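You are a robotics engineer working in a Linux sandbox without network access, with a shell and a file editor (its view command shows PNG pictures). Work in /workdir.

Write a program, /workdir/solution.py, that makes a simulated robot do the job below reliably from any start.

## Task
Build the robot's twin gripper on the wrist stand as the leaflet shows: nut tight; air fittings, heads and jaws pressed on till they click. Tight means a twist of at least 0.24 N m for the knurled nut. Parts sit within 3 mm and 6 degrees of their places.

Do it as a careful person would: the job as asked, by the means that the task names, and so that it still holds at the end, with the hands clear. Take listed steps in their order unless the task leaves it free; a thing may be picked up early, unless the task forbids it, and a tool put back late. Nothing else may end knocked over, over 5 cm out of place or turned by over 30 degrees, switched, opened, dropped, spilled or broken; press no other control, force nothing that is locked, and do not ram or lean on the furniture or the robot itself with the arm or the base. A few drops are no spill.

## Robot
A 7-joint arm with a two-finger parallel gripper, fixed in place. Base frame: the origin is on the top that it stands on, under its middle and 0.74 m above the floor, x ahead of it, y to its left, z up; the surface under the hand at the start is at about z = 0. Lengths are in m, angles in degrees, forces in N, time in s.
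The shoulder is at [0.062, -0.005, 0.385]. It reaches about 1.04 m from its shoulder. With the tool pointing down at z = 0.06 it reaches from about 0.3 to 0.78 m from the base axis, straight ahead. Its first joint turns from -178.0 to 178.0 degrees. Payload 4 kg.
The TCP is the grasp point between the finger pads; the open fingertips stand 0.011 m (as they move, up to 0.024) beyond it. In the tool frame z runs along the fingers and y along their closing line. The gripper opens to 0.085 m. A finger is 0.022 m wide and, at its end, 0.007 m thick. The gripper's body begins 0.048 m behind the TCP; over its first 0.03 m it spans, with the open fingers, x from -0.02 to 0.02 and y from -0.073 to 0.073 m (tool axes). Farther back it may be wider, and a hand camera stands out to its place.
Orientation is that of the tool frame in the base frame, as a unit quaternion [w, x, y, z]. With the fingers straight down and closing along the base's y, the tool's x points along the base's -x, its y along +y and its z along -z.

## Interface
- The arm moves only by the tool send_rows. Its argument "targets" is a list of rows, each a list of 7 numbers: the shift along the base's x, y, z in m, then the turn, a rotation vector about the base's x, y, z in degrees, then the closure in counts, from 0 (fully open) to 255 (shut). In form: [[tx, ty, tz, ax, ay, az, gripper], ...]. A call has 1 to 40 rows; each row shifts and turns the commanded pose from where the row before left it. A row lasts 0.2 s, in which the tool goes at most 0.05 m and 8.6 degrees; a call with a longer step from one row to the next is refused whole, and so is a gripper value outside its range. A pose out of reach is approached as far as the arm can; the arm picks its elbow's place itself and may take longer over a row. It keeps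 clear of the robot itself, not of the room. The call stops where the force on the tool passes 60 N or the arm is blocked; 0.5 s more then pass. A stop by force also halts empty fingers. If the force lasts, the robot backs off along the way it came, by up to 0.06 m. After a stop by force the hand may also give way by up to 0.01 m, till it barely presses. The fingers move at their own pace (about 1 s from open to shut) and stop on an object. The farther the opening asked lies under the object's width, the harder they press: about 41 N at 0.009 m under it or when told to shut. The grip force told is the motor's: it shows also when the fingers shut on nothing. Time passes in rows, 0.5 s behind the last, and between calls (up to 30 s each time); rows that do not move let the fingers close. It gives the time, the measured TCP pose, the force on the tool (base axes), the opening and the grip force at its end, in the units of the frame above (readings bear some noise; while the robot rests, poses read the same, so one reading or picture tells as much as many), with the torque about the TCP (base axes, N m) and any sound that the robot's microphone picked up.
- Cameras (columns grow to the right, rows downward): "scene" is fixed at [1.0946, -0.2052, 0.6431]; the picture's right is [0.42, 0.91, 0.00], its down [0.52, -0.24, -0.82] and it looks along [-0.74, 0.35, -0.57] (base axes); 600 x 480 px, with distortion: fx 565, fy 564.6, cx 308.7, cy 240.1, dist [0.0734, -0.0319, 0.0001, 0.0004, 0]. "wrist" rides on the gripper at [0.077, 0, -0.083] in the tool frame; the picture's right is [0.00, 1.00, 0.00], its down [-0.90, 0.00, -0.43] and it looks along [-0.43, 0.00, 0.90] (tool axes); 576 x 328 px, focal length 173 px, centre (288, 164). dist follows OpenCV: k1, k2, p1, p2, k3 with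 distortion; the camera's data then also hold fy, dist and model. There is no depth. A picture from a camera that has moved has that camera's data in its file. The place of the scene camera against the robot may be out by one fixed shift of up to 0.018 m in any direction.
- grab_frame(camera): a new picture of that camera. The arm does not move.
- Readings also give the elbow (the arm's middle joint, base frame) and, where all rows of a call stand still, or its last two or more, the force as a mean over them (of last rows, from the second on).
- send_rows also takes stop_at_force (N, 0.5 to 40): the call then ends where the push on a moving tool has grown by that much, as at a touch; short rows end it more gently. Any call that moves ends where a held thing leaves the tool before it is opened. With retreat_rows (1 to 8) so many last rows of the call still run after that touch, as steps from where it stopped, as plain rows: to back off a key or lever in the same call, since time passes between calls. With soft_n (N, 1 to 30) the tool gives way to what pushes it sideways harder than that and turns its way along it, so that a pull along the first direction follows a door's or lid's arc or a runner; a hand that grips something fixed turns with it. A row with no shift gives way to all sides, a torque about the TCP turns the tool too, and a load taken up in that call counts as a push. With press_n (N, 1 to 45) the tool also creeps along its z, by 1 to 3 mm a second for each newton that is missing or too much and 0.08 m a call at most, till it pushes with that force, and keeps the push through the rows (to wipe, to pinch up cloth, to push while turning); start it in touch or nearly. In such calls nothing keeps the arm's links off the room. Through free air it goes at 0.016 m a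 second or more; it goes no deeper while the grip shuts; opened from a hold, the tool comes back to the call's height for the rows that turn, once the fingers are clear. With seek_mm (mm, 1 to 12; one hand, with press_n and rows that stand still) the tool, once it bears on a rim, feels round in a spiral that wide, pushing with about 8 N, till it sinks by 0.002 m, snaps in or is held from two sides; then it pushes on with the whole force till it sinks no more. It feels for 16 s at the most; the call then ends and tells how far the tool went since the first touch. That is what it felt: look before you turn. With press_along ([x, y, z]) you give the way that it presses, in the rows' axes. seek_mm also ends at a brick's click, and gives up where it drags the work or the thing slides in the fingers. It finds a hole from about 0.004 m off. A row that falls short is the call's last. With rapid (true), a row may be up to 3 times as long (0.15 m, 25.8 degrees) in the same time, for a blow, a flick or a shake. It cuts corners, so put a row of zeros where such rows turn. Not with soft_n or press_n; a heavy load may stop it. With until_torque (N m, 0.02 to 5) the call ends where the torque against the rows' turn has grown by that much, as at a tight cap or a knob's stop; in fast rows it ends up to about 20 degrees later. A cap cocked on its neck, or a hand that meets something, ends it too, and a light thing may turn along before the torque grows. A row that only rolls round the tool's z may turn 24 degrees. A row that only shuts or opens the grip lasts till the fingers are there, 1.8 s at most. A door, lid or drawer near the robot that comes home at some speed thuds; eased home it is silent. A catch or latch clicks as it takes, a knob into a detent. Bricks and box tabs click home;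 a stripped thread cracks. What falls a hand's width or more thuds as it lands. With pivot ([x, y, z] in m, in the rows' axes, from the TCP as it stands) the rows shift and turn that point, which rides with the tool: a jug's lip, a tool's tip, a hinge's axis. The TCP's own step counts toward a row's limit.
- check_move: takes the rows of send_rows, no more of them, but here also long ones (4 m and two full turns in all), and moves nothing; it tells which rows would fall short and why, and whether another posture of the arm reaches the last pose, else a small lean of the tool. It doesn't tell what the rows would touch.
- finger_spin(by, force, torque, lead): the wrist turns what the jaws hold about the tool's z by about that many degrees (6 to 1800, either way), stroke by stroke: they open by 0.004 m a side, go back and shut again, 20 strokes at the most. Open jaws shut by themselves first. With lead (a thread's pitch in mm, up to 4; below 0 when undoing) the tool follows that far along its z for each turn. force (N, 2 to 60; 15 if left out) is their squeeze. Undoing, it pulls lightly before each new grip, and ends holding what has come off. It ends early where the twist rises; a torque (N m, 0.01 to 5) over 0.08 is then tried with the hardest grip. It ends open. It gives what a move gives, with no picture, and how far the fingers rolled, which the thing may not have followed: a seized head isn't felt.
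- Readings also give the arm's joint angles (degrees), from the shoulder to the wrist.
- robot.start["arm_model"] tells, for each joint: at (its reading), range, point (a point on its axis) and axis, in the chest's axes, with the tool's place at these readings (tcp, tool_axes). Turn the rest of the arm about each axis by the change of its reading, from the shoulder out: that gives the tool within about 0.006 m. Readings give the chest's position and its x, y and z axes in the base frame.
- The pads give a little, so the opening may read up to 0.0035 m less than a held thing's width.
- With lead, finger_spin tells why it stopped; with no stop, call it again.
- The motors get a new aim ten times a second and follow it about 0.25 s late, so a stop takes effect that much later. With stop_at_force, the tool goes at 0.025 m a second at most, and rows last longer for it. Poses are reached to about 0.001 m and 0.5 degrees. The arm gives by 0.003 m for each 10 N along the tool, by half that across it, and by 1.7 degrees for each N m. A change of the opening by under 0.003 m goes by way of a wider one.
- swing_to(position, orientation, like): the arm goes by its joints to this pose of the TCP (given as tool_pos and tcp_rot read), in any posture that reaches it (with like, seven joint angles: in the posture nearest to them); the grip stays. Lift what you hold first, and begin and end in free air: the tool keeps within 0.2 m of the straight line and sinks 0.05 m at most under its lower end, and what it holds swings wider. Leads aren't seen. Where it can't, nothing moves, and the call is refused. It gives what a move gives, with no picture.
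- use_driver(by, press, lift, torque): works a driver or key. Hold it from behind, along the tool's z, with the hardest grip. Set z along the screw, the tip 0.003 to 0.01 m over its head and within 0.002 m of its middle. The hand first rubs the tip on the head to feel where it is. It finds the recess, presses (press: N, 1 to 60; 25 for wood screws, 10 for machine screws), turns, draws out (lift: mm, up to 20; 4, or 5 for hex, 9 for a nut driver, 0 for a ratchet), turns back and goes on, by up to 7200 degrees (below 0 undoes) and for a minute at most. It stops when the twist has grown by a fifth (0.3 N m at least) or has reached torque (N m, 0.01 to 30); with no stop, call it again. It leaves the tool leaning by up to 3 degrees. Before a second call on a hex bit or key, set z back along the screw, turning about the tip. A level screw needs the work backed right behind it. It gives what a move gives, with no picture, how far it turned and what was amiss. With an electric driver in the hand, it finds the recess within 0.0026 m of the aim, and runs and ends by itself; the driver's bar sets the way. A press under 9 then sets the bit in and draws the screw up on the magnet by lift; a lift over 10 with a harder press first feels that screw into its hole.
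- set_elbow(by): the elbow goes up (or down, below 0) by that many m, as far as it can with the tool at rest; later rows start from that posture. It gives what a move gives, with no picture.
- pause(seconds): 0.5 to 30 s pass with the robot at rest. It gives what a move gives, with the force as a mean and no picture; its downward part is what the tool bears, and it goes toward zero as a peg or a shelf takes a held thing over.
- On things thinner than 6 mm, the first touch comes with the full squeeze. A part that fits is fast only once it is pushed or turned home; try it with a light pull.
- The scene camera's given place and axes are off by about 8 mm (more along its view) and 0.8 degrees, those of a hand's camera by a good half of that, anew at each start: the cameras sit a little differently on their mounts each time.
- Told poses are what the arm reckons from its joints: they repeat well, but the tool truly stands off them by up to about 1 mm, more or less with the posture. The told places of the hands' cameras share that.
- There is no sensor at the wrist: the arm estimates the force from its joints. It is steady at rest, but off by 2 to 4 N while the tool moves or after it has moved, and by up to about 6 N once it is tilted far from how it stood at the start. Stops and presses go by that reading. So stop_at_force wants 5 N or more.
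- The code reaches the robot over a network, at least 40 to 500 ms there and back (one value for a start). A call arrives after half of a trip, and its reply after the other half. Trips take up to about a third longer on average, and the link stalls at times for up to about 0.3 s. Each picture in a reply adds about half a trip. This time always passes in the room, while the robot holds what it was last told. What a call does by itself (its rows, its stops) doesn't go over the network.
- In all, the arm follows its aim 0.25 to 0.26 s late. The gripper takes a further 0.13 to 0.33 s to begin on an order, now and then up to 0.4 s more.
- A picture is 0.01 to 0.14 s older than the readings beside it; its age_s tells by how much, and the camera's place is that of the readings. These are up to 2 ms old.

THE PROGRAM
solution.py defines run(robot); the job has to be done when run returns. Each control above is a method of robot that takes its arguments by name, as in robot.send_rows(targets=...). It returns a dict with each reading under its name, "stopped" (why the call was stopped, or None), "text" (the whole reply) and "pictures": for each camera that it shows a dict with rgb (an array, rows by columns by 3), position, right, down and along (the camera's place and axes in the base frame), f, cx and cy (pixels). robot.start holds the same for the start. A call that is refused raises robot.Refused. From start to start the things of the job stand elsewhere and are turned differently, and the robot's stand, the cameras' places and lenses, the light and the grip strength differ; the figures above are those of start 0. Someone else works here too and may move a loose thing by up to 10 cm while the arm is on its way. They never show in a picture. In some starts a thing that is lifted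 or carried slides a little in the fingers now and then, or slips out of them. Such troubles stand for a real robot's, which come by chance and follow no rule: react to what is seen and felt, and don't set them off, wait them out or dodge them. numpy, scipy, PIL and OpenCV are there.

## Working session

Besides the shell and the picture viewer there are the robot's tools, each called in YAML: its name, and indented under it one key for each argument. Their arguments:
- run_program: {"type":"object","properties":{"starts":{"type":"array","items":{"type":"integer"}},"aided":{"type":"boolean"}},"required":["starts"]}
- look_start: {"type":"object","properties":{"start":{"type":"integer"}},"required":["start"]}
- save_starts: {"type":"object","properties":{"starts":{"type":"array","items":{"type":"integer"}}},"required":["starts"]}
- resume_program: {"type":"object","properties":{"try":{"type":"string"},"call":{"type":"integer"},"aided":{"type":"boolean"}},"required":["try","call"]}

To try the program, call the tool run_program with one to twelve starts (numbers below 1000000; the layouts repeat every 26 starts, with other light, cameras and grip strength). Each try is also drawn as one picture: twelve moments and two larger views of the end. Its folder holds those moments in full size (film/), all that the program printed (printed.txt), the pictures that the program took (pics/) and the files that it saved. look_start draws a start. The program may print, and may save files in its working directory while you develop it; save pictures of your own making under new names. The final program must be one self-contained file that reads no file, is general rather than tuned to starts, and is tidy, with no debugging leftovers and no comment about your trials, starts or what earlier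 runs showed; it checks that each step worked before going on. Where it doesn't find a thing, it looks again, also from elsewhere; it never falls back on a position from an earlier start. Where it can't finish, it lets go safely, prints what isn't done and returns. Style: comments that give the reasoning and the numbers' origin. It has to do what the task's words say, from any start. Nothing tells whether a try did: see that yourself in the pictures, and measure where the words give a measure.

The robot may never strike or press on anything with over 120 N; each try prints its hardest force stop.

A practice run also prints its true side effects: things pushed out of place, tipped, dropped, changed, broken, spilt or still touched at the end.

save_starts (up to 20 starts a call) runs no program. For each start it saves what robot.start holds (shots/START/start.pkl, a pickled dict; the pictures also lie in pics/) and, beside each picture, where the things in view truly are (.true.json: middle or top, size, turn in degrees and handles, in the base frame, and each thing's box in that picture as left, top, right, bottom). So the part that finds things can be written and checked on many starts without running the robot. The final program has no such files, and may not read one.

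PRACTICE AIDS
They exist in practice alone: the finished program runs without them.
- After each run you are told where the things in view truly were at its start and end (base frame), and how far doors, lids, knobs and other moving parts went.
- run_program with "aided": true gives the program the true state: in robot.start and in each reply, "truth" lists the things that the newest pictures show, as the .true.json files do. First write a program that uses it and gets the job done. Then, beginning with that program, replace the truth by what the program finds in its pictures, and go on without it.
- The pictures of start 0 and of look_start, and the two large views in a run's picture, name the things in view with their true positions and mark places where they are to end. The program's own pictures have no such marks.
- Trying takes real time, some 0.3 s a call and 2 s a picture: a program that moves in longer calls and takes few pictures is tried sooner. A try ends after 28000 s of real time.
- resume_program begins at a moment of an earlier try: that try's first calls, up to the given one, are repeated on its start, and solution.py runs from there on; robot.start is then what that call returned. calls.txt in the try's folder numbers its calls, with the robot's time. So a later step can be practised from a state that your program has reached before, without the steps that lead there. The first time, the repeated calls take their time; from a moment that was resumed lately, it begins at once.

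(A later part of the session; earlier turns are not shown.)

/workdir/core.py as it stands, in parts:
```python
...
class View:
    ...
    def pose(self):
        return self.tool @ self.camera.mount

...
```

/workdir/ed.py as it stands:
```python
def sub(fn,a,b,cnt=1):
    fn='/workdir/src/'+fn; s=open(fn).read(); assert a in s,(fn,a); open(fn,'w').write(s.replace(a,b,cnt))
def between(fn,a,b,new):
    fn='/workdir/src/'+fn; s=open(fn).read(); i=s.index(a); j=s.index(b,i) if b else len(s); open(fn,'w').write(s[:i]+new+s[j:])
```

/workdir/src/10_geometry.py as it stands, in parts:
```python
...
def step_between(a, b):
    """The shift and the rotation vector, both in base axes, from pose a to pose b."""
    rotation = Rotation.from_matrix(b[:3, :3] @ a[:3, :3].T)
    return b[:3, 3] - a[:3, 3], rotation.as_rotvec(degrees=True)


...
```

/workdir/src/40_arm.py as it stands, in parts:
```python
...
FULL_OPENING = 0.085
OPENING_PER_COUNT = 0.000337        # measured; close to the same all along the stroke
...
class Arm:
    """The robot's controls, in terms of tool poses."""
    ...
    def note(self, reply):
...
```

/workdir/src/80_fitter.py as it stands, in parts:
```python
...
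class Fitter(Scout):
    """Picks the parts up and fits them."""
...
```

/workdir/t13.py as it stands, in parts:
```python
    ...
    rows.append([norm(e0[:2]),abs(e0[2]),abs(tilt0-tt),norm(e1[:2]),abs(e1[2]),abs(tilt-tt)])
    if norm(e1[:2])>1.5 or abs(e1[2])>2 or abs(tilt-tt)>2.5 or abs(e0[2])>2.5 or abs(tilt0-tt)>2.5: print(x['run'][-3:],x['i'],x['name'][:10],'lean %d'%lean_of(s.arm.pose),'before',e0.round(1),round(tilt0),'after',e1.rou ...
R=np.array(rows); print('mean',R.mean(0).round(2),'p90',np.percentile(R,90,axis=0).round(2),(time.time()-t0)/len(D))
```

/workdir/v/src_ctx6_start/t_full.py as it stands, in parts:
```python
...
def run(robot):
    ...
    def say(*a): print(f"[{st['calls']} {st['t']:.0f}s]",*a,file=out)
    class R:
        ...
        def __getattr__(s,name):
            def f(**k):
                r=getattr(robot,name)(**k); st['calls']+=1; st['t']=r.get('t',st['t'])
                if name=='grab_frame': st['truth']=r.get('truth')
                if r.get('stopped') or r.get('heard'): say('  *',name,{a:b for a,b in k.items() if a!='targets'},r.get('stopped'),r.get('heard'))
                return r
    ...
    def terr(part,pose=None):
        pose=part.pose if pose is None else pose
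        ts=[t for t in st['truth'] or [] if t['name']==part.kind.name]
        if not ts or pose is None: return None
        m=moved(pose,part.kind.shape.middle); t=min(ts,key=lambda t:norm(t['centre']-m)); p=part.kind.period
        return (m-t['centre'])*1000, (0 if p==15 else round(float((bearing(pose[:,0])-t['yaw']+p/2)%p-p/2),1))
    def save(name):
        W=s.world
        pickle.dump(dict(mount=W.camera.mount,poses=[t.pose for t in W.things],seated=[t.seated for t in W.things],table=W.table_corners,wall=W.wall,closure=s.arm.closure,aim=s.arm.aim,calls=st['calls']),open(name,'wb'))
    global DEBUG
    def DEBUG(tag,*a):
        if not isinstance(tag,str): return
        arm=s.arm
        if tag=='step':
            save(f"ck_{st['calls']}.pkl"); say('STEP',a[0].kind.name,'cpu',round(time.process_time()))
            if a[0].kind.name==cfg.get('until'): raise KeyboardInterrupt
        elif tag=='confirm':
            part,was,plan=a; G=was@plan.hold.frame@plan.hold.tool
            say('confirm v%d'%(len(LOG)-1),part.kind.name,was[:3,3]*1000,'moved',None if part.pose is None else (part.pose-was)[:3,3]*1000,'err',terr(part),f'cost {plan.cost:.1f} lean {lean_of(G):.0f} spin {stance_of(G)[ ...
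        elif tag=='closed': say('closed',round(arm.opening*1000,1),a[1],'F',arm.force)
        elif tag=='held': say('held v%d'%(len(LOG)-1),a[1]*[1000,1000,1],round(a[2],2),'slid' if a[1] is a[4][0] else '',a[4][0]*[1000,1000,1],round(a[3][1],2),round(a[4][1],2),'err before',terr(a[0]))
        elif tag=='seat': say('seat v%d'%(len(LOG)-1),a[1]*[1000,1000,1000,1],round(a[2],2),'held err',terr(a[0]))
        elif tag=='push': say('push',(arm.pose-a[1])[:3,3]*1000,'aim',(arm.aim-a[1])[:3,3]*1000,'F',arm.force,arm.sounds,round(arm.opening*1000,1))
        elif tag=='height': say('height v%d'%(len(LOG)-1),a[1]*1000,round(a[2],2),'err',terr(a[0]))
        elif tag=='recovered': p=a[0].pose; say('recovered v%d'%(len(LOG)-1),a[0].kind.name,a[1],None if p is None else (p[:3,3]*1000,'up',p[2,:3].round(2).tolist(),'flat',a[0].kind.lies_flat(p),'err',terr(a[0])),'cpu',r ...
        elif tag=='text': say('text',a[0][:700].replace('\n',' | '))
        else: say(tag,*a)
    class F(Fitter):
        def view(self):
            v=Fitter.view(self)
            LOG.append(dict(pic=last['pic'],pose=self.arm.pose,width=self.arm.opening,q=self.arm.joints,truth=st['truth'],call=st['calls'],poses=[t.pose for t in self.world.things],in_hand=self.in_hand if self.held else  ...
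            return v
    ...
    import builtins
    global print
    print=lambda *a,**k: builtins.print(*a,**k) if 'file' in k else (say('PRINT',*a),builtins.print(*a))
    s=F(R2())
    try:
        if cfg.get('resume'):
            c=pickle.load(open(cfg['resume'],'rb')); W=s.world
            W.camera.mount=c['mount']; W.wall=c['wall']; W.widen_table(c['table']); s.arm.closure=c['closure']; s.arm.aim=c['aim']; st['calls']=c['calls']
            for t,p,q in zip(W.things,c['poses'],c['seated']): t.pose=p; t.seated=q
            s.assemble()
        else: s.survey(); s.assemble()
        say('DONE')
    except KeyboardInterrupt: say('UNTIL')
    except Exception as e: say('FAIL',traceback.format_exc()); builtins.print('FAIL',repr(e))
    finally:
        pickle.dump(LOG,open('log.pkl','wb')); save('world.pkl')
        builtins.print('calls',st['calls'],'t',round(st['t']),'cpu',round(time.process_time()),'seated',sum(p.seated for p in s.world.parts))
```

```bash
cd /workdir; python - <<'E'
from ed import *
sub('t_full.py',"""                if name=='grab_frame': st['truth']=r.get('truth')""","""                if st['t']>cfg.get('cap',2500): raise KeyboardInterrupt
                if name=='grab_frame': st['truth']=r.get('truth')""")
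between('t_full.py',"        elif tag=='held':","        elif tag=='seat':","""        elif tag=='grasped': say('grasped v%d'%(len(LOG)-1),a[1][2]*[1000,1000,1],round(a[1][3],2),'err',terr(a[0],arm.pose@s.in_hand)); arm_drop(a[0])
        elif tag=='held': say('held v%d'%(len(LOG)-1),a[1][2]*[1000,1000,1],round(a[1][3],2),'SLID' if s.in_hand is a[2][1] else '',a[2][2]*[1000,1000,1],round(a[2][3],2),'err',terr(a[0],arm.pose@s.in_hand))
""")
sub('t_full.py',"elif tag=='push': say('push',","elif tag in('push','pressed'): say(tag,")
sub('t_full.py',"seated=[t.seated for t in W.things],","seated=[t.seated for t in W.things],done=[t.done for t in W.things],")
sub('t_full.py',"t.pose=p; t.seated=q","t.pose=p; t.seated=t.done=q")
sub('t_full.py',"sum(p.seated for p in s.world.parts))","sum(p.done for p in s.world.parts))")
sub('t_full.py',"    class F(Fitter):","""    rng=np.random.default_rng(int(abs(robot.start['tool_pos'][0])*1e4+abs(robot.start['tool_pos'][1])*1e7)); dropped={}
    def arm_drop(part):
        st['drop']=None
        if rng.random()<cfg.get('drop',0)/(1+3*dropped.get(part,0)): st['drop']=int(rng.integers(3,28)); dropped[part]=dropped.get(part,0)+1
    follow0=Arm.follow
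    def follow(arm,poses,**g):
        n=st.get('drop')
        if n is None or not s.held or g: return follow0(arm,poses,**g)
        if len(poses)<=n+2: st['drop']=max(n-len(poses),0); return follow0(arm,poses,**g)
        st['drop']=None; path=[arm.aim]+poses[:min(n+3,40)]; c=int((FULL_OPENING-min(arm.opening+.012,.085))/OPENING_PER_COUNT)
        rows=[[*map(float,np.concatenate(step_between(a,b))),255 if i<len(path)-4 else c] for i,(a,b) in enumerate(zip(path,path[1:]))]
        arm.note(arm.robot.send_rows(targets=rows)); arm.aim=arm.pose; arm.closure=c
        say('FORCED DROP',s.held.kind.name,(arm.pose@s.in_hand)[:3,3]*1000); arm.text='left the tool'; return 'left the tool'
    Arm.follow=follow
    class F(Fitter):
        def tighten(self,nut):
            return True if cfg.get('notight') else Fitter.tighten(self,nut)""")
E
echo '{"cap":2000}' > cfg.json; ./build.sh src/t_full.py; export OMP_NUM_THREADS=1; sed -i 's/got\[0\]\[2\]\*\[1000,1000,1\]).round(1),np.round(got\[0\]\[3:\],2))/got[0][3][2]*[1000,1000,1]).round(1),round(got[0][2][3],2),round(got[0][3][3],2))/' t13.py; python t13.py | tail -22; cat t5.py
```

```text
144 16 carrier ba lean 9 before [ 1.  -0.2  3.3] 0 after [ 0.8 -0.4 -0.7] 1 true 1 fit [3.8 0.3 1. ] 0.64 0.82
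144 17 carrier ba lean 9 before [0.3 0.1 4. ] 1 after [ 0.1 -0.2  0.1] 0 true 0 fit [3.8 0.4 1. ] 0.64 0.82
144 42 orange gri lean 34 before [ 0.4 -0.   6.1] 0 after [-0.5  0.9 -1.1] 2 true 2 fit [ 7.1  1.  -1.9] 0.32 0.82
144 43 orange gri lean 40 before [ 0.4 -0.7  6.4] 5 after [-0.9  0.6 -0.7] 7 true 7 fit [ 7.   1.6 -2. ] 0.31 0.79
149 43 air fittin lean 15 before [-1.6  0.2  0.4] 0 after [-1.5  0.3 -3.8] 0 true 1 fit [ 4.1 -0.1  0. ] 0.29 0.59
149 44 air fittin lean 14 before [-2.   0.3  0.2] 0 after [-1.9  0.3 -3.9] 0 true 2 fit [ 4.2 -0.1 -0.1] 0.32 0.6
149 408 white vee  lean 0 before [-0.2  1.3  3.5] 0 after [-0.3  0.  -0.8] 0 true 1 fit [4.4 1.3 0.2] 0.5 0.95
149 409 white vee  lean 0 before [-0.8  1.2  2.9] 0 after [-0.8 -0.  -1.4] 0 true 1 fit [4.3 1.2 0.4] 0.54 0.93
149 412 white vee  lean 0 before [-0.2  0.3 23.9] 1 after [-0.2 -0.6 -0.1] 1 true 0 fit [23.9  0.9  1.1] 0.41 0.94
150 19 carrier ba lean 50 before [ 0.1 -1.   1.6] 0 after [ 0.  -0.9  0.1] 3 true 3 fit [ 0.5 -0.2 -2.7] 0.48 0.85
151 13 thick dowe lean 10 before [1.4 0.8 0.1] 0 after [ 1.3  0.9 -0. ] 0 true 0 fit [0.2 0.1 0.4] 0.86 0.86
151 16 thin dowel lean 0 before [1.  0.2 9.5] 0 after [ 1.   0.3 -0.6] 0 true 3 fit [10.1  0.1  0.3] 0.44 0.81
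151 17 thin dowel lean 4 before [1.6 0.2 9.6] 5 after [ 1.1  0.8 -0.7] 4 true 7 fit [10.2  0.9  0.6] 0.44 0.81
151 21 carrier ba lean 0 before [1.2 0.6 4.2] 0 after [ 1.1  0.7 -0.7] 0 true 0 fit [ 4.9  0.1 -0.4] 0.58 0.77
151 22 carrier ba lean 0 before [1.  0.3 3.5] 0 after [ 0.9  0.4 -1.3] 0 true 0 fit [ 4.9  0.1 -0.3] 0.57 0.78
151 28 knurled nu lean 34 before [1.2 2.4 0.6] 0 after [1.2 2.5 0.6] 0 true 0 fit [ 0.  -0.   0.2] 0.81 0.81
151 39 air fittin lean 10 before [1.1 1.3 0.9] 0 after [1.  1.2 0.5] 0 true 2 fit [ 0.5  0.2 -1.2] 0.63 0.64
151 40 air fittin lean 10 before [1.4 1.2 0.8] 0 after [1.4 1.1 0.4] 0 true 2 fit [ 0.5  0.2 -1.2] 0.62 0.63
154 41 air fittin lean 29 before [-2.4 -0.3 -0.1] 0 after [-2.9 -0.5 -9. ] 10 true 5 fit [ 9.3 -1.7 -9.9] 0.23 0.82
154 42 air fittin lean 38 before [-1.8  0.1 -0.2] 8 after [-3.9 -0.5 -7.4] 11 true 3 fit [  7.7  -2.1 -19.2] 0.26 0.59
155 29 air fittin lean 38 before [ 0.1 -0.2  0.6] 9 after [-0.1  0.2 -2.1] 8 true 9 fit [ 2.6  0.4 -0.8] 0.78 0.95
mean [0.68 0.9  0.46 0.66 0.63 0.47] p90 [1.3  1.12 0.82 1.17 1.02 0.81] 0.11708254814147949
from dev import *
import sys
# offline grasp planning on the surveyed maps
for n in sys.argv[1:]:
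    W,V,L=load(n); T=truths(L); out=[]; t0=time.time()
    for th in W.missing():
        for t in T:
            if t['name']==th.kind.name and th.pose is None and all(norm(k.middle-t['centre'])>.012 for k in W.known()): th.pose=tpose(t)
    H=hemmed_in(W,0); out.append(f'[{time.time()-t0:.0f}s] ASIDE '+str([(p.kind.name,p.pose[:2,3].round(2).tolist(),round(plan_grasp(W,p,0,True).cost)) for p in H])); t0=time.time()
    for p in H: p.pose=shift(*Room(W,p).free_spots(W.table,W.stand.pose)[0]) 
    for p in W.parts:
        if p.pose is not None:
            pl=plan_grasp(W,p,0)
            if pl.hold is None: out.append(f'!!{p.kind.name}{p.pose[:2,3].round(2)}')
            elif pl.cost>5.5: G=p.pose@pl.hold.frame@pl.hold.tool; out.append(f"{p.kind.name}{p.pose[:2,3].round(2)} c{pl.cost:.1f} lean{lean_of(G):.0f} {'' if pl.to_seat else 'REGRASP'} off{pl.hold.grip.frame[0,3]*1000:.0f} w{pl.hold.grip.width}")
        p.pose=W.stand.pose@p.seat; p.seated=True
    print(n,round(time.time()-t0,1),'s;','; '.join(out))
```

```bash
cd /workdir; export OMP_NUM_THREADS=1; python t5.py 133 134 015_start137
```

```text
133 9.6 s; [3s] ASIDE []; carrier bar[ 0.01 -0.17] c16.9 lean20 REGRASP off105 w44
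134 6.0 s; [1s] ASIDE []; orange gripper head[ 0.79 -0.47] c19.5 lean40 REGRASP off0 w64.3; white vee jaw[ 0.89 -0.31] c8.5 lean35  off0 w18
015_start137 6.1 s; [5s] ASIDE [('orange gripper head', [0.49, 0.24], 7)]
```

run_program:
  starts: [156,157,158,159,160,161,162,163,164,165,166,167]
  aided: true

```text
start 156: the program ran to its end; ended at 849 s after 368 calls; force stops 0; side effects: none; picture: runs/021_start156/film.png
truly, at the start (base frame, m): thick dowel middle [0.715, 0.086, 0.016], turned 179.0 degrees; thin dowel middle [0.703, 0.368, 0.016], turned -119.0 degrees; carrier bar middle [0.133, 0.252, 0.011], turned 1.0 degrees; thick washer middle [0.4, 0.022, 0.005], turned -21.0 degrees; knurled nut middle [0.169, 0.317, 0.011], turned -33.0 degrees; air fitting middle [0.586, 0.322, 0.019], turned 140.0 degrees; air fitting middle [0.747, 0.151, 0.019], turned -22.0 degrees; blue gripper head middle [0.306, 0.139, 0.028], turned -101.0 degrees; black vee jaw middle [0.511, 0.328, 0.022], turned -102.0 degrees; black vee jaw middle [0.052, 0.323, 0.022], turned -125.0 degrees; orange gripper head middle [0.413, 0.09, 0.028], turned 74.0 degrees; white vee jaw middle [0.578, 0.059, 0.022], turned 15.0 degrees; white vee jaw middle [0.603, 0.189, 0.022], turned 89.0 degrees
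truly, at the end (base frame, m): thin dowel middle [0.481, 0.195, 0.063], turned -129.0 degrees; carrier bar middle [0.451, 0.195, 0.071], turned 0.0 degrees; thick washer middle [0.451, 0.195, 0.077], turned -1.0 degrees; knurled nut middle [0.45, 0.195, 0.093], turned -91.0 degrees; air fitting middle [0.338, 0.195, 0.081], turned 150.0 degrees; air fitting middle [0.564, 0.195, 0.081], turned -29.0 degrees; blue gripper head middle [0.382, 0.195, 0.1], turned 0.0 degrees; black vee jaw middle [0.382, 0.167, 0.138], turned 0.0 degrees; black vee jaw middle [0.382, 0.223, 0.138], turned -180.0 degrees; orange gripper head middle [0.52, 0.195, 0.1], turned -180.0 degrees; white vee jaw middle [0.519, 0.223, 0.138], turned 0.0 degrees; white vee jaw middle [0.52, 0.167, 0.138], turned -180.0 degrees; dowel holder middle [0.72, 0.3, 0.008], turned 0.0 degrees; leaflet middle [0.44, 0.485, 0.133], turned 2.0 degrees
calls 368 t 849 cpu 117 seated 13

start 157: the program ran to its end; ended at 838 s after 311 calls; force stops 0; side effects: none; picture: runs/021_start157/film.png
truly, at the start (base frame, m): thick dowel middle [0.617, 0.356, 0.016], turned -133.0 degrees; thin dowel middle [0.891, 0.239, 0.016], turned 101.0 degrees; carrier bar middle [0.273, 0.363, 0.011], turned -10.0 degrees; thick washer middle [0.673, 0.072, 0.005], turned -19.0 degrees; knurled nut middle [0.449, 0.132, 0.011], turned 137.0 degrees; air fitting middle [0.889, 0.428, 0.019], turned 38.0 degrees; air fitting middle [0.601, 0.253, 0.019], turned -167.0 degrees; blue gripper head middle [0.162, 0.219, 0.028], turned -4.0 degrees; black vee jaw middle [0.263, 0.213, 0.022], turned -88.0 degrees; black vee jaw middle [0.345, 0.211, 0.022], turned 62.0 degrees; orange gripper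 head middle [0.594, 0.164, 0.028], turned -5.0 degrees; white vee jaw middle [0.557, 0.327, 0.022], turned -168.0 degrees; white vee jaw middle [0.684, 0.26, 0.022], turned 93.0 degrees; leaflet middle [0.542, 0.539, 0.133], turned 4.0 degrees
truly, at the end (base frame, m): thick dowel middle [0.469, 0.245, 0.063], turned -127.0 degrees; thin dowel middle [0.531, 0.245, 0.063], turned 82.0 degrees; carrier bar middle [0.5, 0.246, 0.071], turned 0.0 degrees; thick washer middle [0.5, 0.245, 0.077], turned 9.0 degrees; knurled nut middle [0.5, 0.245, 0.093], turned 126.0 degrees; air fitting middle [0.613, 0.245, 0.081], turned 89.0 degrees; blue gripper head middle [0.431, 0.246, 0.1], turned 0.0 degrees; black vee jaw middle [0.432, 0.274, 0.138], turned 0.0 degrees; black vee jaw middle [0.431, 0.218, 0.138], turned -1.0 degrees; orange gripper head middle [0.569, 0.245, 0.1], turned 0.0 degrees; white vee jaw middle [0.569, 0.217, 0.138], turned -180.0 degrees; white vee jaw middle [0.569, 0.273, 0.138], turned 180.0 degrees; leaflet middle [0.542, 0.539, 0.133], turned 4.0 degrees; dowel holder middle [0.77, 0.35, 0.008], turned 0.0 degrees
calls 311 t 837 cpu 90 seated 13

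start 158: the program ran to its end; ended at 1007 s after 433 calls; force stops 0; side effects: none; picture: runs/021_start158/film.png
truly, at the start (base frame, m): thick dowel middle [0.72, 0.272, 0.016], turned -117.0 degrees; thin dowel middle [0.586, 0.487, 0.016], turned 24.0 degrees; carrier bar middle [-0.04, 0.402, 0.011], turned 142.0 degrees; thick washer middle [0.531, 0.123, 0.005], turned 126.0 degrees; knurled nut middle [0.204, 0.382, 0.011], turned -45.0 degrees; air fitting middle [0.498, 0.189, 0.019], turned 176.0 degrees; air fitting middle [0.435, 0.198, 0.019], turned -63.0 degrees; blue gripper head middle [0.155, 0.13, 0.028], turned 39.0 degrees; black vee jaw middle [0.202, 0.294, 0.022], turned -64.0 degrees; black vee jaw middle [0.134, 0.311, 0.022], turned -18.0 degrees; orange gripper head middle [0.326, 0.078, 0.028], turned 19.0 degrees; white vee jaw middle [0.394, 0.329, 0.022], turned 129.0 degrees; white vee jaw middle [0.738, 0.207, 0.022], turned -108.0 degrees; leaflet middle [0.32, 0.53, 0.133], turned -1.0 degrees; dowel holder middle [0.57, 0.35, 0.008], turned 0.0 degrees
truly, at the end (base frame, m): thin dowel middle [0.331, 0.245, 0.063], turned 54.0 degrees; carrier bar middle [0.3, 0.245, 0.071], turned 0.0 degrees; thick washer middle [0.3, 0.245, 0.077], turned 161.0 degrees; knurled nut middle [0.3, 0.245, 0.093], turned -75.0 degrees; air fitting middle [0.187, 0.246, 0.081], turned -140.0 degrees; air fitting middle [0.413, 0.245, 0.081], turned -48.0 degrees; blue gripper head middle [0.231, 0.246, 0.1], turned 0.0 degrees; black vee jaw middle [0.231, 0.218, 0.138], turned 0.0 degrees; black vee jaw middle [0.231, 0.274, 0.138], turned 0.0 degrees; orange gripper head middle [0.369, 0.245, 0.1],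 turned -180.0 degrees; white vee jaw middle [0.369, 0.217, 0.138], turned -180.0 degrees; white vee jaw middle [0.369, 0.273, 0.138], turned 0.0 degrees; dowel holder middle [0.57, 0.35, 0.008], turned 0.0 degrees; leaflet middle [0.32, 0.53, 0.133], turned -1.0 degrees
Trying again: the grasp on the blue gripper head failed.
calls 433 t 1007 cpu 79 seated 13

start 159: the program ran to its end; ended at 654 s after 281 calls; force stops 0; side effects: none; picture: runs/021_start159/film.png
truly, at the start (base frame, m): thick dowel middle [0.565, -0.211, 0.016], turned 135.0 degrees; thin dowel middle [0.746, 0.037, 0.016], turned 121.0 degrees; carrier bar middle [0.015, -0.165, 0.011], turned -11.0 degrees; thick washer middle [0.271, -0.295, 0.005], turned -34.0 degrees; knurled nut middle [0.526, -0.097, 0.011], turned -82.0 degrees; air fitting middle [0.762, -0.113, 0.019], turned -131.0 degrees; air fitting middle [0.611, -0.269, 0.019], turned 175.0 degrees; blue gripper head middle [0.479, -0.022, 0.028], turned -102.0 degrees; black vee jaw middle [0.29, -0.043, 0.022], turned 112.0 degrees; black vee jaw middle [0.205, -0.231, 0.022], turned 131.0 degrees; orange gripper head middle [0.399, -0.298, 0.028], turned -174.0 degrees; white vee jaw middle [0.6, -0.166, 0.022], turned -75.0 degrees; white vee jaw middle [0.813, -0.152, 0.022], turned 8.0 degrees; dowel holder middle [0.67, -0.05, 0.008], turned 0.0 degrees
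truly, at the end (base frame, m): carrier bar middle [0.4, -0.155, 0.071], turned 0.0 degrees; knurled nut middle [0.4, -0.155, 0.093], turned -106.0 degrees; air fitting middle [0.513, -0.156, 0.081], turned -136.0 degrees; air fitting middle [0.287, -0.154, 0.081], turned -173.0 degrees; blue gripper head middle [0.331, -0.155, 0.1], turned 180.0 degrees; black vee jaw middle [0.331, -0.183, 0.138], turned 0.0 degrees; black vee jaw middle [0.331, -0.127, 0.138], turned -180.0 degrees; orange gripper head middle [0.469, -0.156, 0.1], turned 180.0 degrees; white vee jaw middle [0.469, -0.184, 0.138], turned 180.0 degrees; white vee jaw middle [0.47, -0.128, 0.138], turned -1.0 degrees; dowel holder middle [0.67, -0.05, 0.008], turned 0.0 degrees; leaflet middle [0.35, 0.153, 0.133], turned 3.0 degrees
calls 281 t 654 cpu 45 seated 13

start 160: the program ran to its end; ended at 1016 s after 411 calls; force stops 0; side effects: none; picture: runs/021_start160/film.png
truly, at the start (base frame, m): thick dowel middle [0.438, -0.221, 0.016], turned -32.0 degrees; thin dowel middle [0.532, -0.062, 0.016], turned -174.0 degrees; carrier bar middle [0.35, 0.151, 0.011], turned 128.0 degrees; thick washer middle [0.302, -0.11, 0.005], turned -11.0 degrees; knurled nut middle [0.307, -0.214, 0.011], turned -171.0 degrees; air fitting middle [0.615, -0.225, 0.019], turned 53.0 degrees; air fitting middle [0.579, -0.346, 0.019], turned -6.0 degrees; blue gripper head middle [0.233, -0.031, 0.028], turned -63.0 degrees; black vee jaw middle [0.577, -0.02, 0.022], turned -80.0 degrees; black vee jaw middle [0.253, 0.346, 0.022], turned 112.0 degrees; orange gripper head middle [0.791, -0.467, 0.028], turned -12.0 degrees; white vee jaw middle [0.526, 0.012, 0.022],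 turned 43.0 degrees; white vee jaw middle [0.888, -0.314, 0.022], turned 164.0 degrees
truly, at the end (base frame, m): thin dowel middle [0.478, -0.131, 0.063], turned 169.0 degrees; carrier bar middle [0.457, -0.11, 0.071], turned -46.0 degrees; thick washer middle [0.457, -0.11, 0.077], turned -2.0 degrees; knurled nut middle [0.456, -0.11, 0.093], turned -164.0 degrees; air fitting middle [0.378, -0.029, 0.081], turned 58.0 degrees; air fitting middle [0.536, -0.19, 0.081], turned 0.0 degrees; blue gripper head middle [0.408, -0.06, 0.1], turned -46.0 degrees; black vee jaw middle [0.428, -0.041, 0.138], turned -45.0 degrees; black vee jaw middle [0.388, -0.08, 0.138], turned 135.0 degrees; orange gripper head middle [0.505, -0.159, 0.1], turned 134.0 degrees; white vee jaw middle [0.485, -0.178, 0.138], turned -46.0 degrees; white vee jaw middle [0.525, -0.139, 0.138], turned 134.0 degrees; dowel holder middle [0.721, -0.226, 0.008], turned -45.0 degrees; leaflet middle [0.59, 0.176, 0.133], turned -43.0 degrees
Trying again: the orange gripper head slipped out of the fingers.
calls 411 t 1016 cpu 68 seated 13

start 161: the program ran to its end; ended at 897 s after 381 calls; force stops 0; side effects: none; picture: runs/021_start161/film.png
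truly, at the start (base frame, m): thick dowel middle [0.236, 0.177, 0.016], turned -80.0 degrees; thin dowel middle [0.658, 0.207, 0.016], turned -85.0 degrees; carrier bar middle [0.102, 0.264, 0.011], turned -19.0 degrees; thick washer middle [0.764, 0.171, 0.005], turned -72.0 degrees; knurled nut middle [0.506, 0.327, 0.011], turned -71.0 degrees; air fitting middle [0.603, 0.222, 0.019], turned 138.0 degrees; air fitting middle [0.538, 0.266, 0.019], turned 91.0 degrees; blue gripper head middle [0.359, 0.365, 0.028], turned -115.0 degrees; black vee jaw middle [0.419, 0.115, 0.022], turned 140.0 degrees; black vee jaw middle [0.332, 0.126, 0.022], turned 114.0 degrees; orange gripper head middle [0.916, 0.158, 0.028], turned -132.0 degrees; white vee jaw middle [0.496, 0.193, 0.022], turned -97.0 degrees; white vee jaw middle [0.879, 0.253, 0.022], turned -15.0 degrees
truly, at the end (base frame, m): thick dowel middle [0.369, 0.245, 0.063], turned -90.0 degrees; carrier bar middle [0.4, 0.245, 0.071], turned 0.0 degrees; knurled nut middle [0.4, 0.245, 0.093], turned -80.0 degrees; air fitting middle [0.513, 0.245, 0.081], turned 150.0 degrees; air fitting middle [0.287, 0.245, 0.081], turned 115.0 degrees; blue gripper head middle [0.331, 0.245, 0.1], turned 0.0 degrees; black vee jaw middle [0.331, 0.217, 0.138], turned -180.0 degrees; black vee jaw middle [0.331, 0.273, 0.138], turned 180.0 degrees; orange gripper head middle [0.469, 0.245, 0.1], turned 0.0 degrees; white vee jaw middle [0.469, 0.217, 0.138], turned -180.0 degrees; white vee jaw middle [0.469, 0.273, 0.138], turned 0.0 degrees; dowel holder middle [0.67, 0.35, 0.008], turned 0.0 degrees; leaflet middle [0.374, 0.557, 0.133], turned 2.0 degrees
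Trying again: the grasp on the orange gripper head failed.
Trying again: the orange gripper head slipped out of the fingers.
Trying again: the white vee jaw slipped out of the fingers.
calls 381 t 897 cpu 83 seated 13

start 162: the program ran to its end; ended at 789 s after 321 calls; force stops 0; side effects: none; picture: runs/021_start162/film.png
truly, at the start (base frame, m): thick dowel middle [0.759, -0.166, 0.016], turned -172.0 degrees; thin dowel middle [0.683, -0.323, 0.016], turned -46.0 degrees; carrier bar middle [0.403, 0.056, 0.011], turned -23.0 degrees; thick washer middle [0.292, -0.153, 0.005], turned -63.0 degrees; knurled nut middle [0.285, -0.009, 0.011], turned 41.0 degrees; air fitting middle [0.718, -0.342, 0.019], turned 33.0 degrees; air fitting middle [0.618, -0.214, 0.019], turned 173.0 degrees; blue gripper head middle [0.592, -0.062, 0.028], turned -42.0 degrees; black vee jaw middle [0.372, 0.269, 0.022], turned -152.0 degrees; black vee jaw middle [0.288, 0.176, 0.022], turned -122.0 degrees; orange gripper head middle [0.651, -0.397, 0.028], turned 102.0 degrees; white vee jaw middle [0.879, -0.238, 0.022], turned -11.0 degrees; white vee jaw middle [0.772, -0.38, 0.022], turned 53.0 degrees
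truly, at the end (base frame, m): thick dowel middle [0.434, -0.087, 0.063], turned -180.0 degrees; thin dowel middle [0.478, -0.131, 0.063], turned -29.0 degrees; carrier bar middle [0.457, -0.109, 0.071], turned -45.0 degrees; thick washer middle [0.456, -0.109, 0.077], turned -50.0 degrees; knurled nut middle [0.456, -0.11, 0.093], turned 14.0 degrees; air fitting middle [0.537, -0.189, 0.081], turned 38.0 degrees; air fitting middle [0.376, -0.03, 0.081], turned -163.0 degrees; blue gripper head middle [0.408, -0.061, 0.1], turned -45.0 degrees; black vee jaw middle [0.427, -0.041, 0.138], turned 135.0 degrees; black vee jaw middle [0.388, -0.081, 0.138], turned 135.0 degrees; orange gripper head middle [0.505, -0.158, 0.1], turned 135.0 degrees; white vee jaw middle [0.525, -0.138, 0.138], turned -45.0 degrees; white vee jaw middle [0.486, -0.178, 0.138], turned 135.0 degrees; dowel holder middle [0.721, -0.226, 0.008], turned -45.0 degrees; leaflet middle [0.613, 0.154, 0.133], turned -47.0 degrees
calls 321 t 788 cpu 46 seated 13

start 163: the program ran to its end; ended at 666 s after 300 calls; force stops 0; side effects: none; picture: runs/021_start163/film.png
truly, at the start (base frame, m): thick dowel middle [0.438, 0.315, 0.016], turned -134.0 degrees; thin dowel middle [0.445, 0.12, 0.016], turned 103.0 degrees; carrier bar middle [-0.091, 0.318, 0.011], turned -74.0 degrees; thick washer middle [0.391, 0.097, 0.005], turned -72.0 degrees; knurled nut middle [0.379, 0.407, 0.011], turned -120.0 degrees; air fitting middle [0.712, 0.135, 0.019], turned 30.0 degrees; air fitting middle [0.533, 0.418, 0.019], turned 157.0 degrees; blue gripper head middle [0.159, 0.359, 0.028], turned 172.0 degrees; black vee jaw middle [0.103, 0.478, 0.022], turned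 -135.0 degrees; black vee jaw middle [0.054, 0.294, 0.022], turned 8.0 degrees; orange gripper head middle [0.488, 0.241, 0.028], turned 62.0 degrees; white vee jaw middle [0.634, 0.212, 0.022], turned 144.0 degrees; white vee jaw middle [0.488, 0.145, 0.022], turned -120.0 degrees; leaflet middle [0.354, 0.552, 0.133], turned 1.0 degrees
truly, at the end (base frame, m): thick dowel middle [0.319, 0.245, 0.063], turned -149.0 degrees; thin dowel middle [0.381, 0.245, 0.063], turned 126.0 degrees; carrier bar middle [0.35, 0.245, 0.071], turned 1.0 degrees; thick washer middle [0.35, 0.245, 0.077], turned -113.0 degrees; knurled nut middle [0.35, 0.245, 0.093], turned -153.0 degrees; air fitting middle [0.463, 0.246, 0.081], turned 55.0 degrees; blue gripper head middle [0.281, 0.245, 0.1], turned -179.0 degrees; black vee jaw middle [0.281, 0.273, 0.138], turned -180.0 degrees; black vee jaw middle [0.282, 0.217, 0.138], turned 0.0 degrees; orange gripper head middle [0.419, 0.246, 0.1], turned -180.0 degrees; white vee jaw middle [0.419, 0.274, 0.138], turned -180.0 degrees; white vee jaw middle [0.42, 0.218, 0.138], turned 1.0 degrees; dowel holder middle [0.62, 0.35, 0.008], turned 0.0 degrees; leaflet middle [0.354, 0.552, 0.133], turned 1.0 degrees
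calls 300 t 666 cpu 46 seated 13

start 164: the program ran to its end; ended at 894 s after 389 calls; force stops 0; side effects: none; picture: runs/021_start164/film.png
truly, at the start (base frame, m): thick dowel middle [0.318, 0.167, 0.016], turned 159.0 degrees; thin dowel middle [0.517, 0.295, 0.016], turned 3.0 degrees; carrier bar middle [0.122, 0.356, 0.011], turned -3.0 degrees; thick washer middle [0.468, 0.156, 0.005], turned -127.0 degrees; knurled nut middle [0.069, 0.448, 0.011], turned 61.0 degrees; air fitting middle [0.51, 0.214, 0.019], turned 44.0 degrees; air fitting middle [0.834, 0.393, 0.019], turned -48.0 degrees; blue gripper head middle [0.356, 0.375, 0.028], turned 176.0 degrees; black vee jaw middle [0.254, 0.242, 0.022], turned -160.0 degrees; black vee jaw middle [0.143, 0.274, 0.022], turned -6.0 degrees; orange gripper head middle [0.499, 0.38, 0.028], turned 64.0 degrees; white vee jaw middle [0.592, 0.246, 0.022], turned 27.0 degrees; white vee jaw middle [0.763, 0.217, 0.022], turned 6.0 degrees
truly, at the end (base frame, m): thick dowel middle [0.369, 0.245, 0.063], turned 148.0 degrees; thin dowel middle [0.431, 0.245, 0.063], turned 0.0 degrees; carrier bar middle [0.4, 0.245, 0.071], turned 0.0 degrees; thick washer middle [0.4, 0.245, 0.077], turned -112.0 degrees; knurled nut middle [0.4, 0.245, 0.093], turned 0.0 degrees; air fitting middle [0.287, 0.245, 0.081], turned 90.0 degrees; air fitting middle [0.513, 0.245, 0.081], turned -36.0 degrees; blue gripper head middle [0.331, 0.245, 0.1], turned 180.0 degrees; black vee jaw middle [0.331, 0.217, 0.138], turned 180.0 degrees; black vee jaw middle [0.331, 0.273, 0.138], turned 0.0 degrees; orange gripper head middle [0.469, 0.245, 0.1], turned 0.0 degrees; white vee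 jaw middle [0.469, 0.217, 0.138], turned -1.0 degrees; white vee jaw middle [0.469, 0.273, 0.138], turned 0.0 degrees; dowel holder middle [0.67, 0.35, 0.008], turned 0.0 degrees; leaflet middle [0.427, 0.561, 0.133], turned -2.0 degrees
Trying again: the air fitting slipped out of the fingers.
Trying again: the air fitting isn't where it was seen.
calls 389 t 894 cpu 81 seated 13

start 165: the program ran to its end; ended at 838 s after 341 calls; force stops 0; side effects: none; picture: runs/021_start165/film.png
truly, at the start (base frame, m): thick dowel middle [0.359, 0.297, 0.016], turned -45.0 degrees; thin dowel middle [0.195, 0.337, 0.016], turned 22.0 degrees; carrier bar middle [0.719, 0.697, 0.011], turned 39.0 degrees; thick washer middle [0.32, 0.597, 0.005], turned -71.0 degrees; knurled nut middle [0.238, 0.619, 0.011], turned -92.0 degrees; air fitting middle [0.209, 0.567, 0.019], turned 64.0 degrees; air fitting middle [0.322, 0.236, 0.019], turned 127.0 degrees; blue gripper head middle [0.434, 0.548, 0.028], turned 59.0 degrees; black vee jaw middle [0.453, 0.428, 0.022], turned 155.0 degrees; black vee jaw middle [0.455, 0.723, 0.022], turned 12.0 degrees; orange gripper head middle [0.108, 0.555, 0.028], turned 139.0 degrees; white vee jaw middle [0.217, 0.078, 0.022], turned 63.0 degrees; white vee jaw middle [0.025, 0.269, 0.022], turned -8.0 degrees
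truly, at the end (base frame, m): thick dowel middle [0.337, 0.485, 0.063], turned -31.0 degrees; thin dowel middle [0.293, 0.442, 0.063], turned 15.0 degrees; carrier bar middle [0.315, 0.464, 0.071], turned -135.0 degrees; thick washer middle [0.314, 0.464, 0.077], turned -78.0 degrees; knurled nut middle [0.315, 0.463, 0.093], turned -120.0 degrees; air fitting middle [0.394, 0.544, 0.081], turned 61.0 degrees; air fitting middle [0.236, 0.383, 0.081], turned 159.0 degrees; blue gripper head middle [0.363, 0.513, 0.1], turned 46.0 degrees; black vee jaw middle [0.343, 0.532, 0.138], turned -135.0 degrees; black vee jaw middle [0.383, 0.493, 0.138], turned 45.0 degrees; orange gripper head middle [0.266, 0.415, 0.1], turned -135.0 degrees; white vee jaw middle [0.286, 0.395, 0.138], turned 45.0 degrees; white vee jaw middle [0.246, 0.434, 0.138], turned 46.0 degrees; dowel holder middle [0.198, 0.198, 0.008], turned -135.0 degrees; leaflet middle [0.479, 0.189, 0.133], turned -134.0 degrees
calls 341 t 838 cpu 47 seated 13

start 166: the program ran to its end; ended at 774 s after 313 calls; force stops 0; side effects: none; picture: runs/021_start166/film.png
truly, at the start (base frame, m): thick dowel middle [0.692, 0.173, 0.016], turned -107.0 degrees; thin dowel middle [0.528, 0.118, 0.016], turned 61.0 degrees; carrier bar middle [0.865, 0.087, 0.011], turned -180.0 degrees; thick washer middle [0.308, 0.31, 0.005], turned 170.0 degrees; knurled nut middle [0.638, 0.394, 0.011], turned -147.0 degrees; air fitting middle [0.219, 0.036, 0.019], turned 38.0 degrees; air fitting middle [0.395, 0.317, 0.019], turned 83.0 degrees; blue gripper head middle [0.438, 0.089, 0.028], turned -155.0 degrees; black vee jaw middle [0.783, 0.267, 0.022], turned 147.0 degrees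; black vee jaw middle [0.675, 0.245, 0.022], turned 41.0 degrees; orange gripper head middle [0.647, 0.087, 0.028], turned -155.0 degrees; white vee jaw middle [0.115, 0.371, 0.022], turned -24.0 degrees; white vee jaw middle [0.421, 0.256, 0.022], turned -72.0 degrees
truly, at the end (base frame, m): thick dowel middle [0.581, 0.205, 0.063], turned -100.0 degrees; thin dowel middle [0.519, 0.205, 0.063], turned 70.0 degrees; carrier bar middle [0.55, 0.205, 0.071], turned 180.0 degrees; thick washer middle [0.55, 0.205, 0.077], turned 134.0 degrees; knurled nut middle [0.55, 0.205, 0.093], turned -176.0 degrees; air fitting middle [0.437, 0.205, 0.081], turned 58.0 degrees; air fitting middle [0.663, 0.205, 0.081], turned 59.0 degrees; blue gripper head middle [0.619, 0.205, 0.1], turned -180.0 degrees; black vee jaw middle [0.619, 0.177, 0.138], turned -180.0 degrees; black vee jaw middle [0.619, 0.233, 0.138], turned 0.0 degrees; orange gripper head middle [0.482, 0.205, 0.1], turned 180.0 degrees; white vee jaw middle [0.482, 0.177, 0.138], turned 0.0 degrees; white vee jaw middle [0.482, 0.233, 0.138], turned 180.0 degrees; dowel holder middle [0.28, 0.1, 0.008], turned -180.0 degrees; leaflet middle [0.482, -0.082, 0.133], turned -179.0 degrees
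calls 313 t 774 cpu 54 seated 13

start 167: the program ran to its end; ended at 838 s after 399 calls; force stops 0; side effects: none; picture: runs/021_start167/film.png
truly, at the start (base frame, m): thick dowel middle [0.737, 0.236, 0.016], turned 25.0 degrees; thin dowel middle [0.464, 0.305, 0.016], turned 90.0 degrees; carrier bar middle [0.23, 0.319, 0.011], turned -167.0 degrees; thick washer middle [0.675, 0.143, 0.005], turned 133.0 degrees; knurled nut middle [0.15, 0.164, 0.011], turned 95.0 degrees; air fitting middle [0.422, 0.329, 0.019], turned 156.0 degrees; air fitting middle [0.612, 0.07, 0.019], turned -82.0 degrees; blue gripper head middle [0.516, 0.142, 0.028], turned -80.0 degrees; black vee jaw middle [0.207, 0.108, 0.022], turned 119.0 degrees; black vee jaw middle [0.014, 0.354, 0.022], turned 104.0 degrees; orange gripper head middle [0.333, 0.075, 0.028], turned 8.0 degrees; white vee jaw middle [0.764, 0.349, 0.022], turned 162.0 degrees; white vee jaw middle [0.459, 0.252, 0.022], turned -30.0 degrees; leaflet middle [0.448, 0.486, 0.133], turned -1.0 degrees
truly, at the end (base frame, m): thin dowel middle [0.381, 0.195, 0.063], turned 81.0 degrees; carrier bar middle [0.35, 0.195, 0.071], turned 0.0 degrees; thick washer middle [0.35, 0.195, 0.077], turned 160.0 degrees; knurled nut middle [0.35, 0.195, 0.093], turned 64.0 degrees; air fitting middle [0.237, 0.195, 0.081], turned -135.0 degrees; air fitting middle [0.463, 0.195, 0.081], turned -57.0 degrees; blue gripper head middle [0.281, 0.196, 0.1], turned 0.0 degrees; black vee jaw middle [0.281, 0.168, 0.138], turned -180.0 degrees; black vee jaw middle [0.281, 0.224, 0.138], turned -180.0 degrees; orange gripper head middle [0.419, 0.195, 0.1], turned 0.0 degrees; white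 vee jaw middle [0.419, 0.223, 0.138], turned -179.0 degrees; white vee jaw middle [0.419, 0.167, 0.138], turned 0.0 degrees; dowel holder middle [0.62, 0.3, 0.008], turned 0.0 degrees; leaflet middle [0.452, 0.519, 0.133], turned -10.0 degrees
Trying again: the carrier bar won't go into its seat.
Trying again: the carrier bar isn't where it was seen.
calls 399 t 838 cpu 51 seated 13
```

```bash
cd /workdir; grep -v "^\[.*STEP" runs/021_start167/log.txt | sed -n '22,75p' | cut -c1-200
```

```text
[75 148s] grasped v19 [ 0.2  0.7 -1.1] 0.72 err (array([-0.8, -0.6, -0.3]), 0.3)
[79 155s] held v20 [ 0.3  0.3 -0.5] 0.66  [ 0.3  0.3 -1.2] 0.66 err (array([-1. ,  0.7, -0.2]), -0.1)
[81 160s]   * send_rows {'stop_at_force': 8} stopped in row 11: the force on the tool changed by as much as was asked; the commanded pose now lies on the row's line, as far along as the tool got None
[81 160s] push [-0.2  0.4 -0.4] aim [ 0.   0.  -0.5] F [-1.4 -0.8  1.6]  28.1
[91 176s] confirm v21 carrier bar [230.2 319.4   0.1] moved [-0.  -0.3  0. ] err (array([ 0.2,  0.2, -0.4]), 0.2) cost 2.0 lean 0 spin 131 seat True w44 off0 pitch 0
[94 183s] closed 43.9 None F [ 0.5  1.9 -0.2]
[95 183s] grasped v22 [0.3 0.  0.8] 0.25 err (array([54.3, 12.5, -0.8]), -0.0)
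[102 197s] held v23 [ 0.6  0.1 -0.6] 0.28  [ 0.8  0.1 -0.9] 0.29 err (array([-56.6,   0.3,  -0.4]), -0.2)
[102 197s] seat v23 [ 0.4  0.   0.1 -0.1] 0.89 held err (array([-56.6,   0.3,  -0.4]), -0.2)
[103 199s] push [-1.   0.1 39.5] aim [ 0.  0. 40.] F [ 0.9  2.1 -0.6]  43.9
[104 201s]   * send_rows {'stop_at_force': 10} stopped in row 7: the force on the tool changed by as much as was asked; the commanded pose now lies on the row's line, as far along as the tool got None
[104 201s] push [-0.4  0.1 35.1] aim [ 0.   0.  35.2] F [-0.6  0.9  0.4]  43.9
[105 202s] push [-0.1  0.3 37.2] aim [ 0.   0.  37.1] F [-0.5  0.6 -1.9]  43.9
[106 204s]   * send_rows {'stop_at_force': 15} stopped in row 6: the force on the tool changed by as much as was asked; the commanded pose now lies on the row's line, as far along as the tool got None
[106 204s] push [-0.6  0.1 35.1] aim [ 0.   0.  35.1] F [-0.9  0.9 -0.4]  43.9
[107 205s] push [-0.1  0.3 37. ] aim [ 0.   0.  37.1] F [-0.1  0.7 -2.4]  43.9
[111 209s] held v24 [ 0.6  0.1 -0.8] 0.3  [ 0.9 -0.2 -1.2] 0.31 err (array([-57. ,   0.8,  -0.8]), -0.2)
[111 209s] seat v24 [ 0.2 -0.1  0.1 -0.1] 0.86 held err (array([-57. ,   0.8,  -0.8]), -0.2)
[112 211s] push [ 0.2  0.4 40.2] aim [ 0.  0. 40.] F [-1.1  1.7  0. ]  43.9
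[113 213s]   * send_rows {'stop_at_force': 10} stopped in row 7: the force on the tool changed by as much as was asked; the commanded pose now lies on the row's line, as far along as the tool got None
[113 213s] push [-0.8  0.1 35.3] aim [ 0.   0.  35.2] F [-0.7  2.4  0.3]  43.9
[114 214s] push [ 0.  -0.  37.6] aim [ 0.   0.  37.3] F [-1.   2.  -1.6]  43.9
[115 216s]   * send_rows {'stop_at_force': 15} stopped in row 6: the force on the tool changed by as much as was asked; the commanded pose now lies on the row's line, as far along as the tool got None
[115 216s] push [-0.6 -0.  35.3] aim [ 0.   0.  35.3] F [-1.1  2.4 -0.2]  43.9
[116 217s] push [ 0.1  0.3 37.2] aim [ 0.   0.  37.3] F [-1.   2.1 -2.6]  43.9
[120 220s] held v25 [ 0.6  0.1 -0.9] 0.28  [ 0.9  0.1 -1.2] 0.3 err (array([-56.9,   0.2,  -1.1]), 0.2)
[120 220s] seat v25 [ 0.1 -0.3  0.1 -0.1] 0.86 held err (array([-56.9,   0.2,  -1.1]), 0.2)
[121 222s] push [ 0.2  0.2 39.7] aim [ 0.  0. 40.] F [-0.6  0.5 -1.3]  43.9
[122 224s]   * send_rows {'stop_at_force': 10} stopped in row 7: the force on the tool changed by as much as was asked; the commanded pose now lies on the row's line, as far along as the tool got None
[122 224s] push [-0.5  0.2 35.1] aim [ 0.   0.  35.2] F [-0.4  0.4 -0.3]  43.9
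[123 226s] push [-0.   0.2 37.1] aim [ 0.   0.  37.1] F [-0.6  0.9 -2.5]  43.9
[124 227s]   * send_rows {'stop_at_force': 15} stopped in row 6: the force on the tool changed by as much as was asked; the commanded pose now lies on the row's line, as far along as the tool got None
[124 227s] push [-0.2  0.4 35.2] aim [ 0.   0.  35.1] F [-1.8  0.3 -2. ]  43.9
[125 229s] push [ 0.2  0.1 37.1] aim [ 0.   0.  37.2] F [-1.7  0.7 -4.4]  43.9
[129 232s] held v26 [ 0.6  0.1 -1. ] 0.28  [ 0.9  0.1 -1.4] 0.31 err (array([-56.6,   0.5,  -1.2]), -0.2)
[129 232s] seat v26 [ 0.1 -0.1  0.1 -0. ] 0.9 held err (array([-56.6,   0.5,  -1.2]), -0.2)
[130 234s] push [-0.1 -0.4 39.7] aim [ 0.  0. 40.] F [ 0.8  1.7 -2.5]  43.9
[131 236s]   * send_rows {'stop_at_force': 10} stopped in row 7: the force on the tool changed by as much as was asked; the commanded pose now lies on the row's line, as far along as the tool got None
[131 236s] push [ 0.  -0.3 35.2] aim [ 0.   0.  35.2] F [ 0.3  2.3 -2.6]  43.9
[132 237s] push [-0.3  0.3 37.6] aim [ 0.   0.  37.2] F [ 0.3  1.9 -4.4]  43.9
[133 239s]   * send_rows {'stop_at_force': 15} stopped in row 6: the force on the tool changed by as much as was asked; the commanded pose now lies on the row's line, as far along as the tool got None
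[133 239s] push [ 0.3 -0.3 35.2] aim [ 0.   0.  35.2] F [ 0.4  1.5 -2.8]  43.9
[134 240s] push [ 0.6 -0.2 37.1] aim [ 0.   0.  37.2] F [ 0.2  1.6 -4.7]  43.9
[135 242s] PRINT Trying again: the carrier bar won't go into its seat.
[138 248s] held v27 [ 0.  -0.1  0.1] 0.12 SLID [ 0.7 -0.2  9.9] 0.36 err (array([-27. , -46.4, -11.8]), -0.1)
[140 251s]   * send_rows {'stop_at_force': 8} stopped in row 5: the force on the tool changed by as much as was asked; the commanded pose now lies on the row's line, as far along as the tool got None
[140 251s] push [-0.6 -0.3 15.1] aim [ 0.  0. 15.] F [-1.4  0.4  0.3]  43.9
[146 258s] confirm v28 carrier bar [140.  340.    0.1] moved [ 7.8 12.9  0. ] err (array([-0.2, -0.1, -0.4]), 0.3) cost 1.1 lean 0 spin -17 seat True w44 off0 pitch 0
[146 258s] PRINT Trying again: the carrier bar isn't where it was seen.
[150 261s] confirm v29 carrier bar [147.8 352.9   0.1] moved [-0.2  0.2  0. ] err (array([-0.3,  0. , -0.4]), 0.3) cost 1.1 lean 0 spin -19 seat True w44 off0 pitch 0
[153 268s] closed 43.9 None F [-2.4  1.2  4.8]
[154 268s] grasped v30 [0.  0.2 0.5] 0.78 err (array([-0.1, -0.4, -0.5]), 0.4)
[157 274s] held v31 [ 0.2  0.  -0.2] 0.73  [ 0.4  0.  -0.4] 0.75 err (array([-0.5, -0.4,  0.4]), 0.0)
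[157 274s] seat v31 [ 0.3 -0.5  0.1 -0.1] 0.87 held err (array([-0.5, -0.4,  0.4]), 0.0)
```

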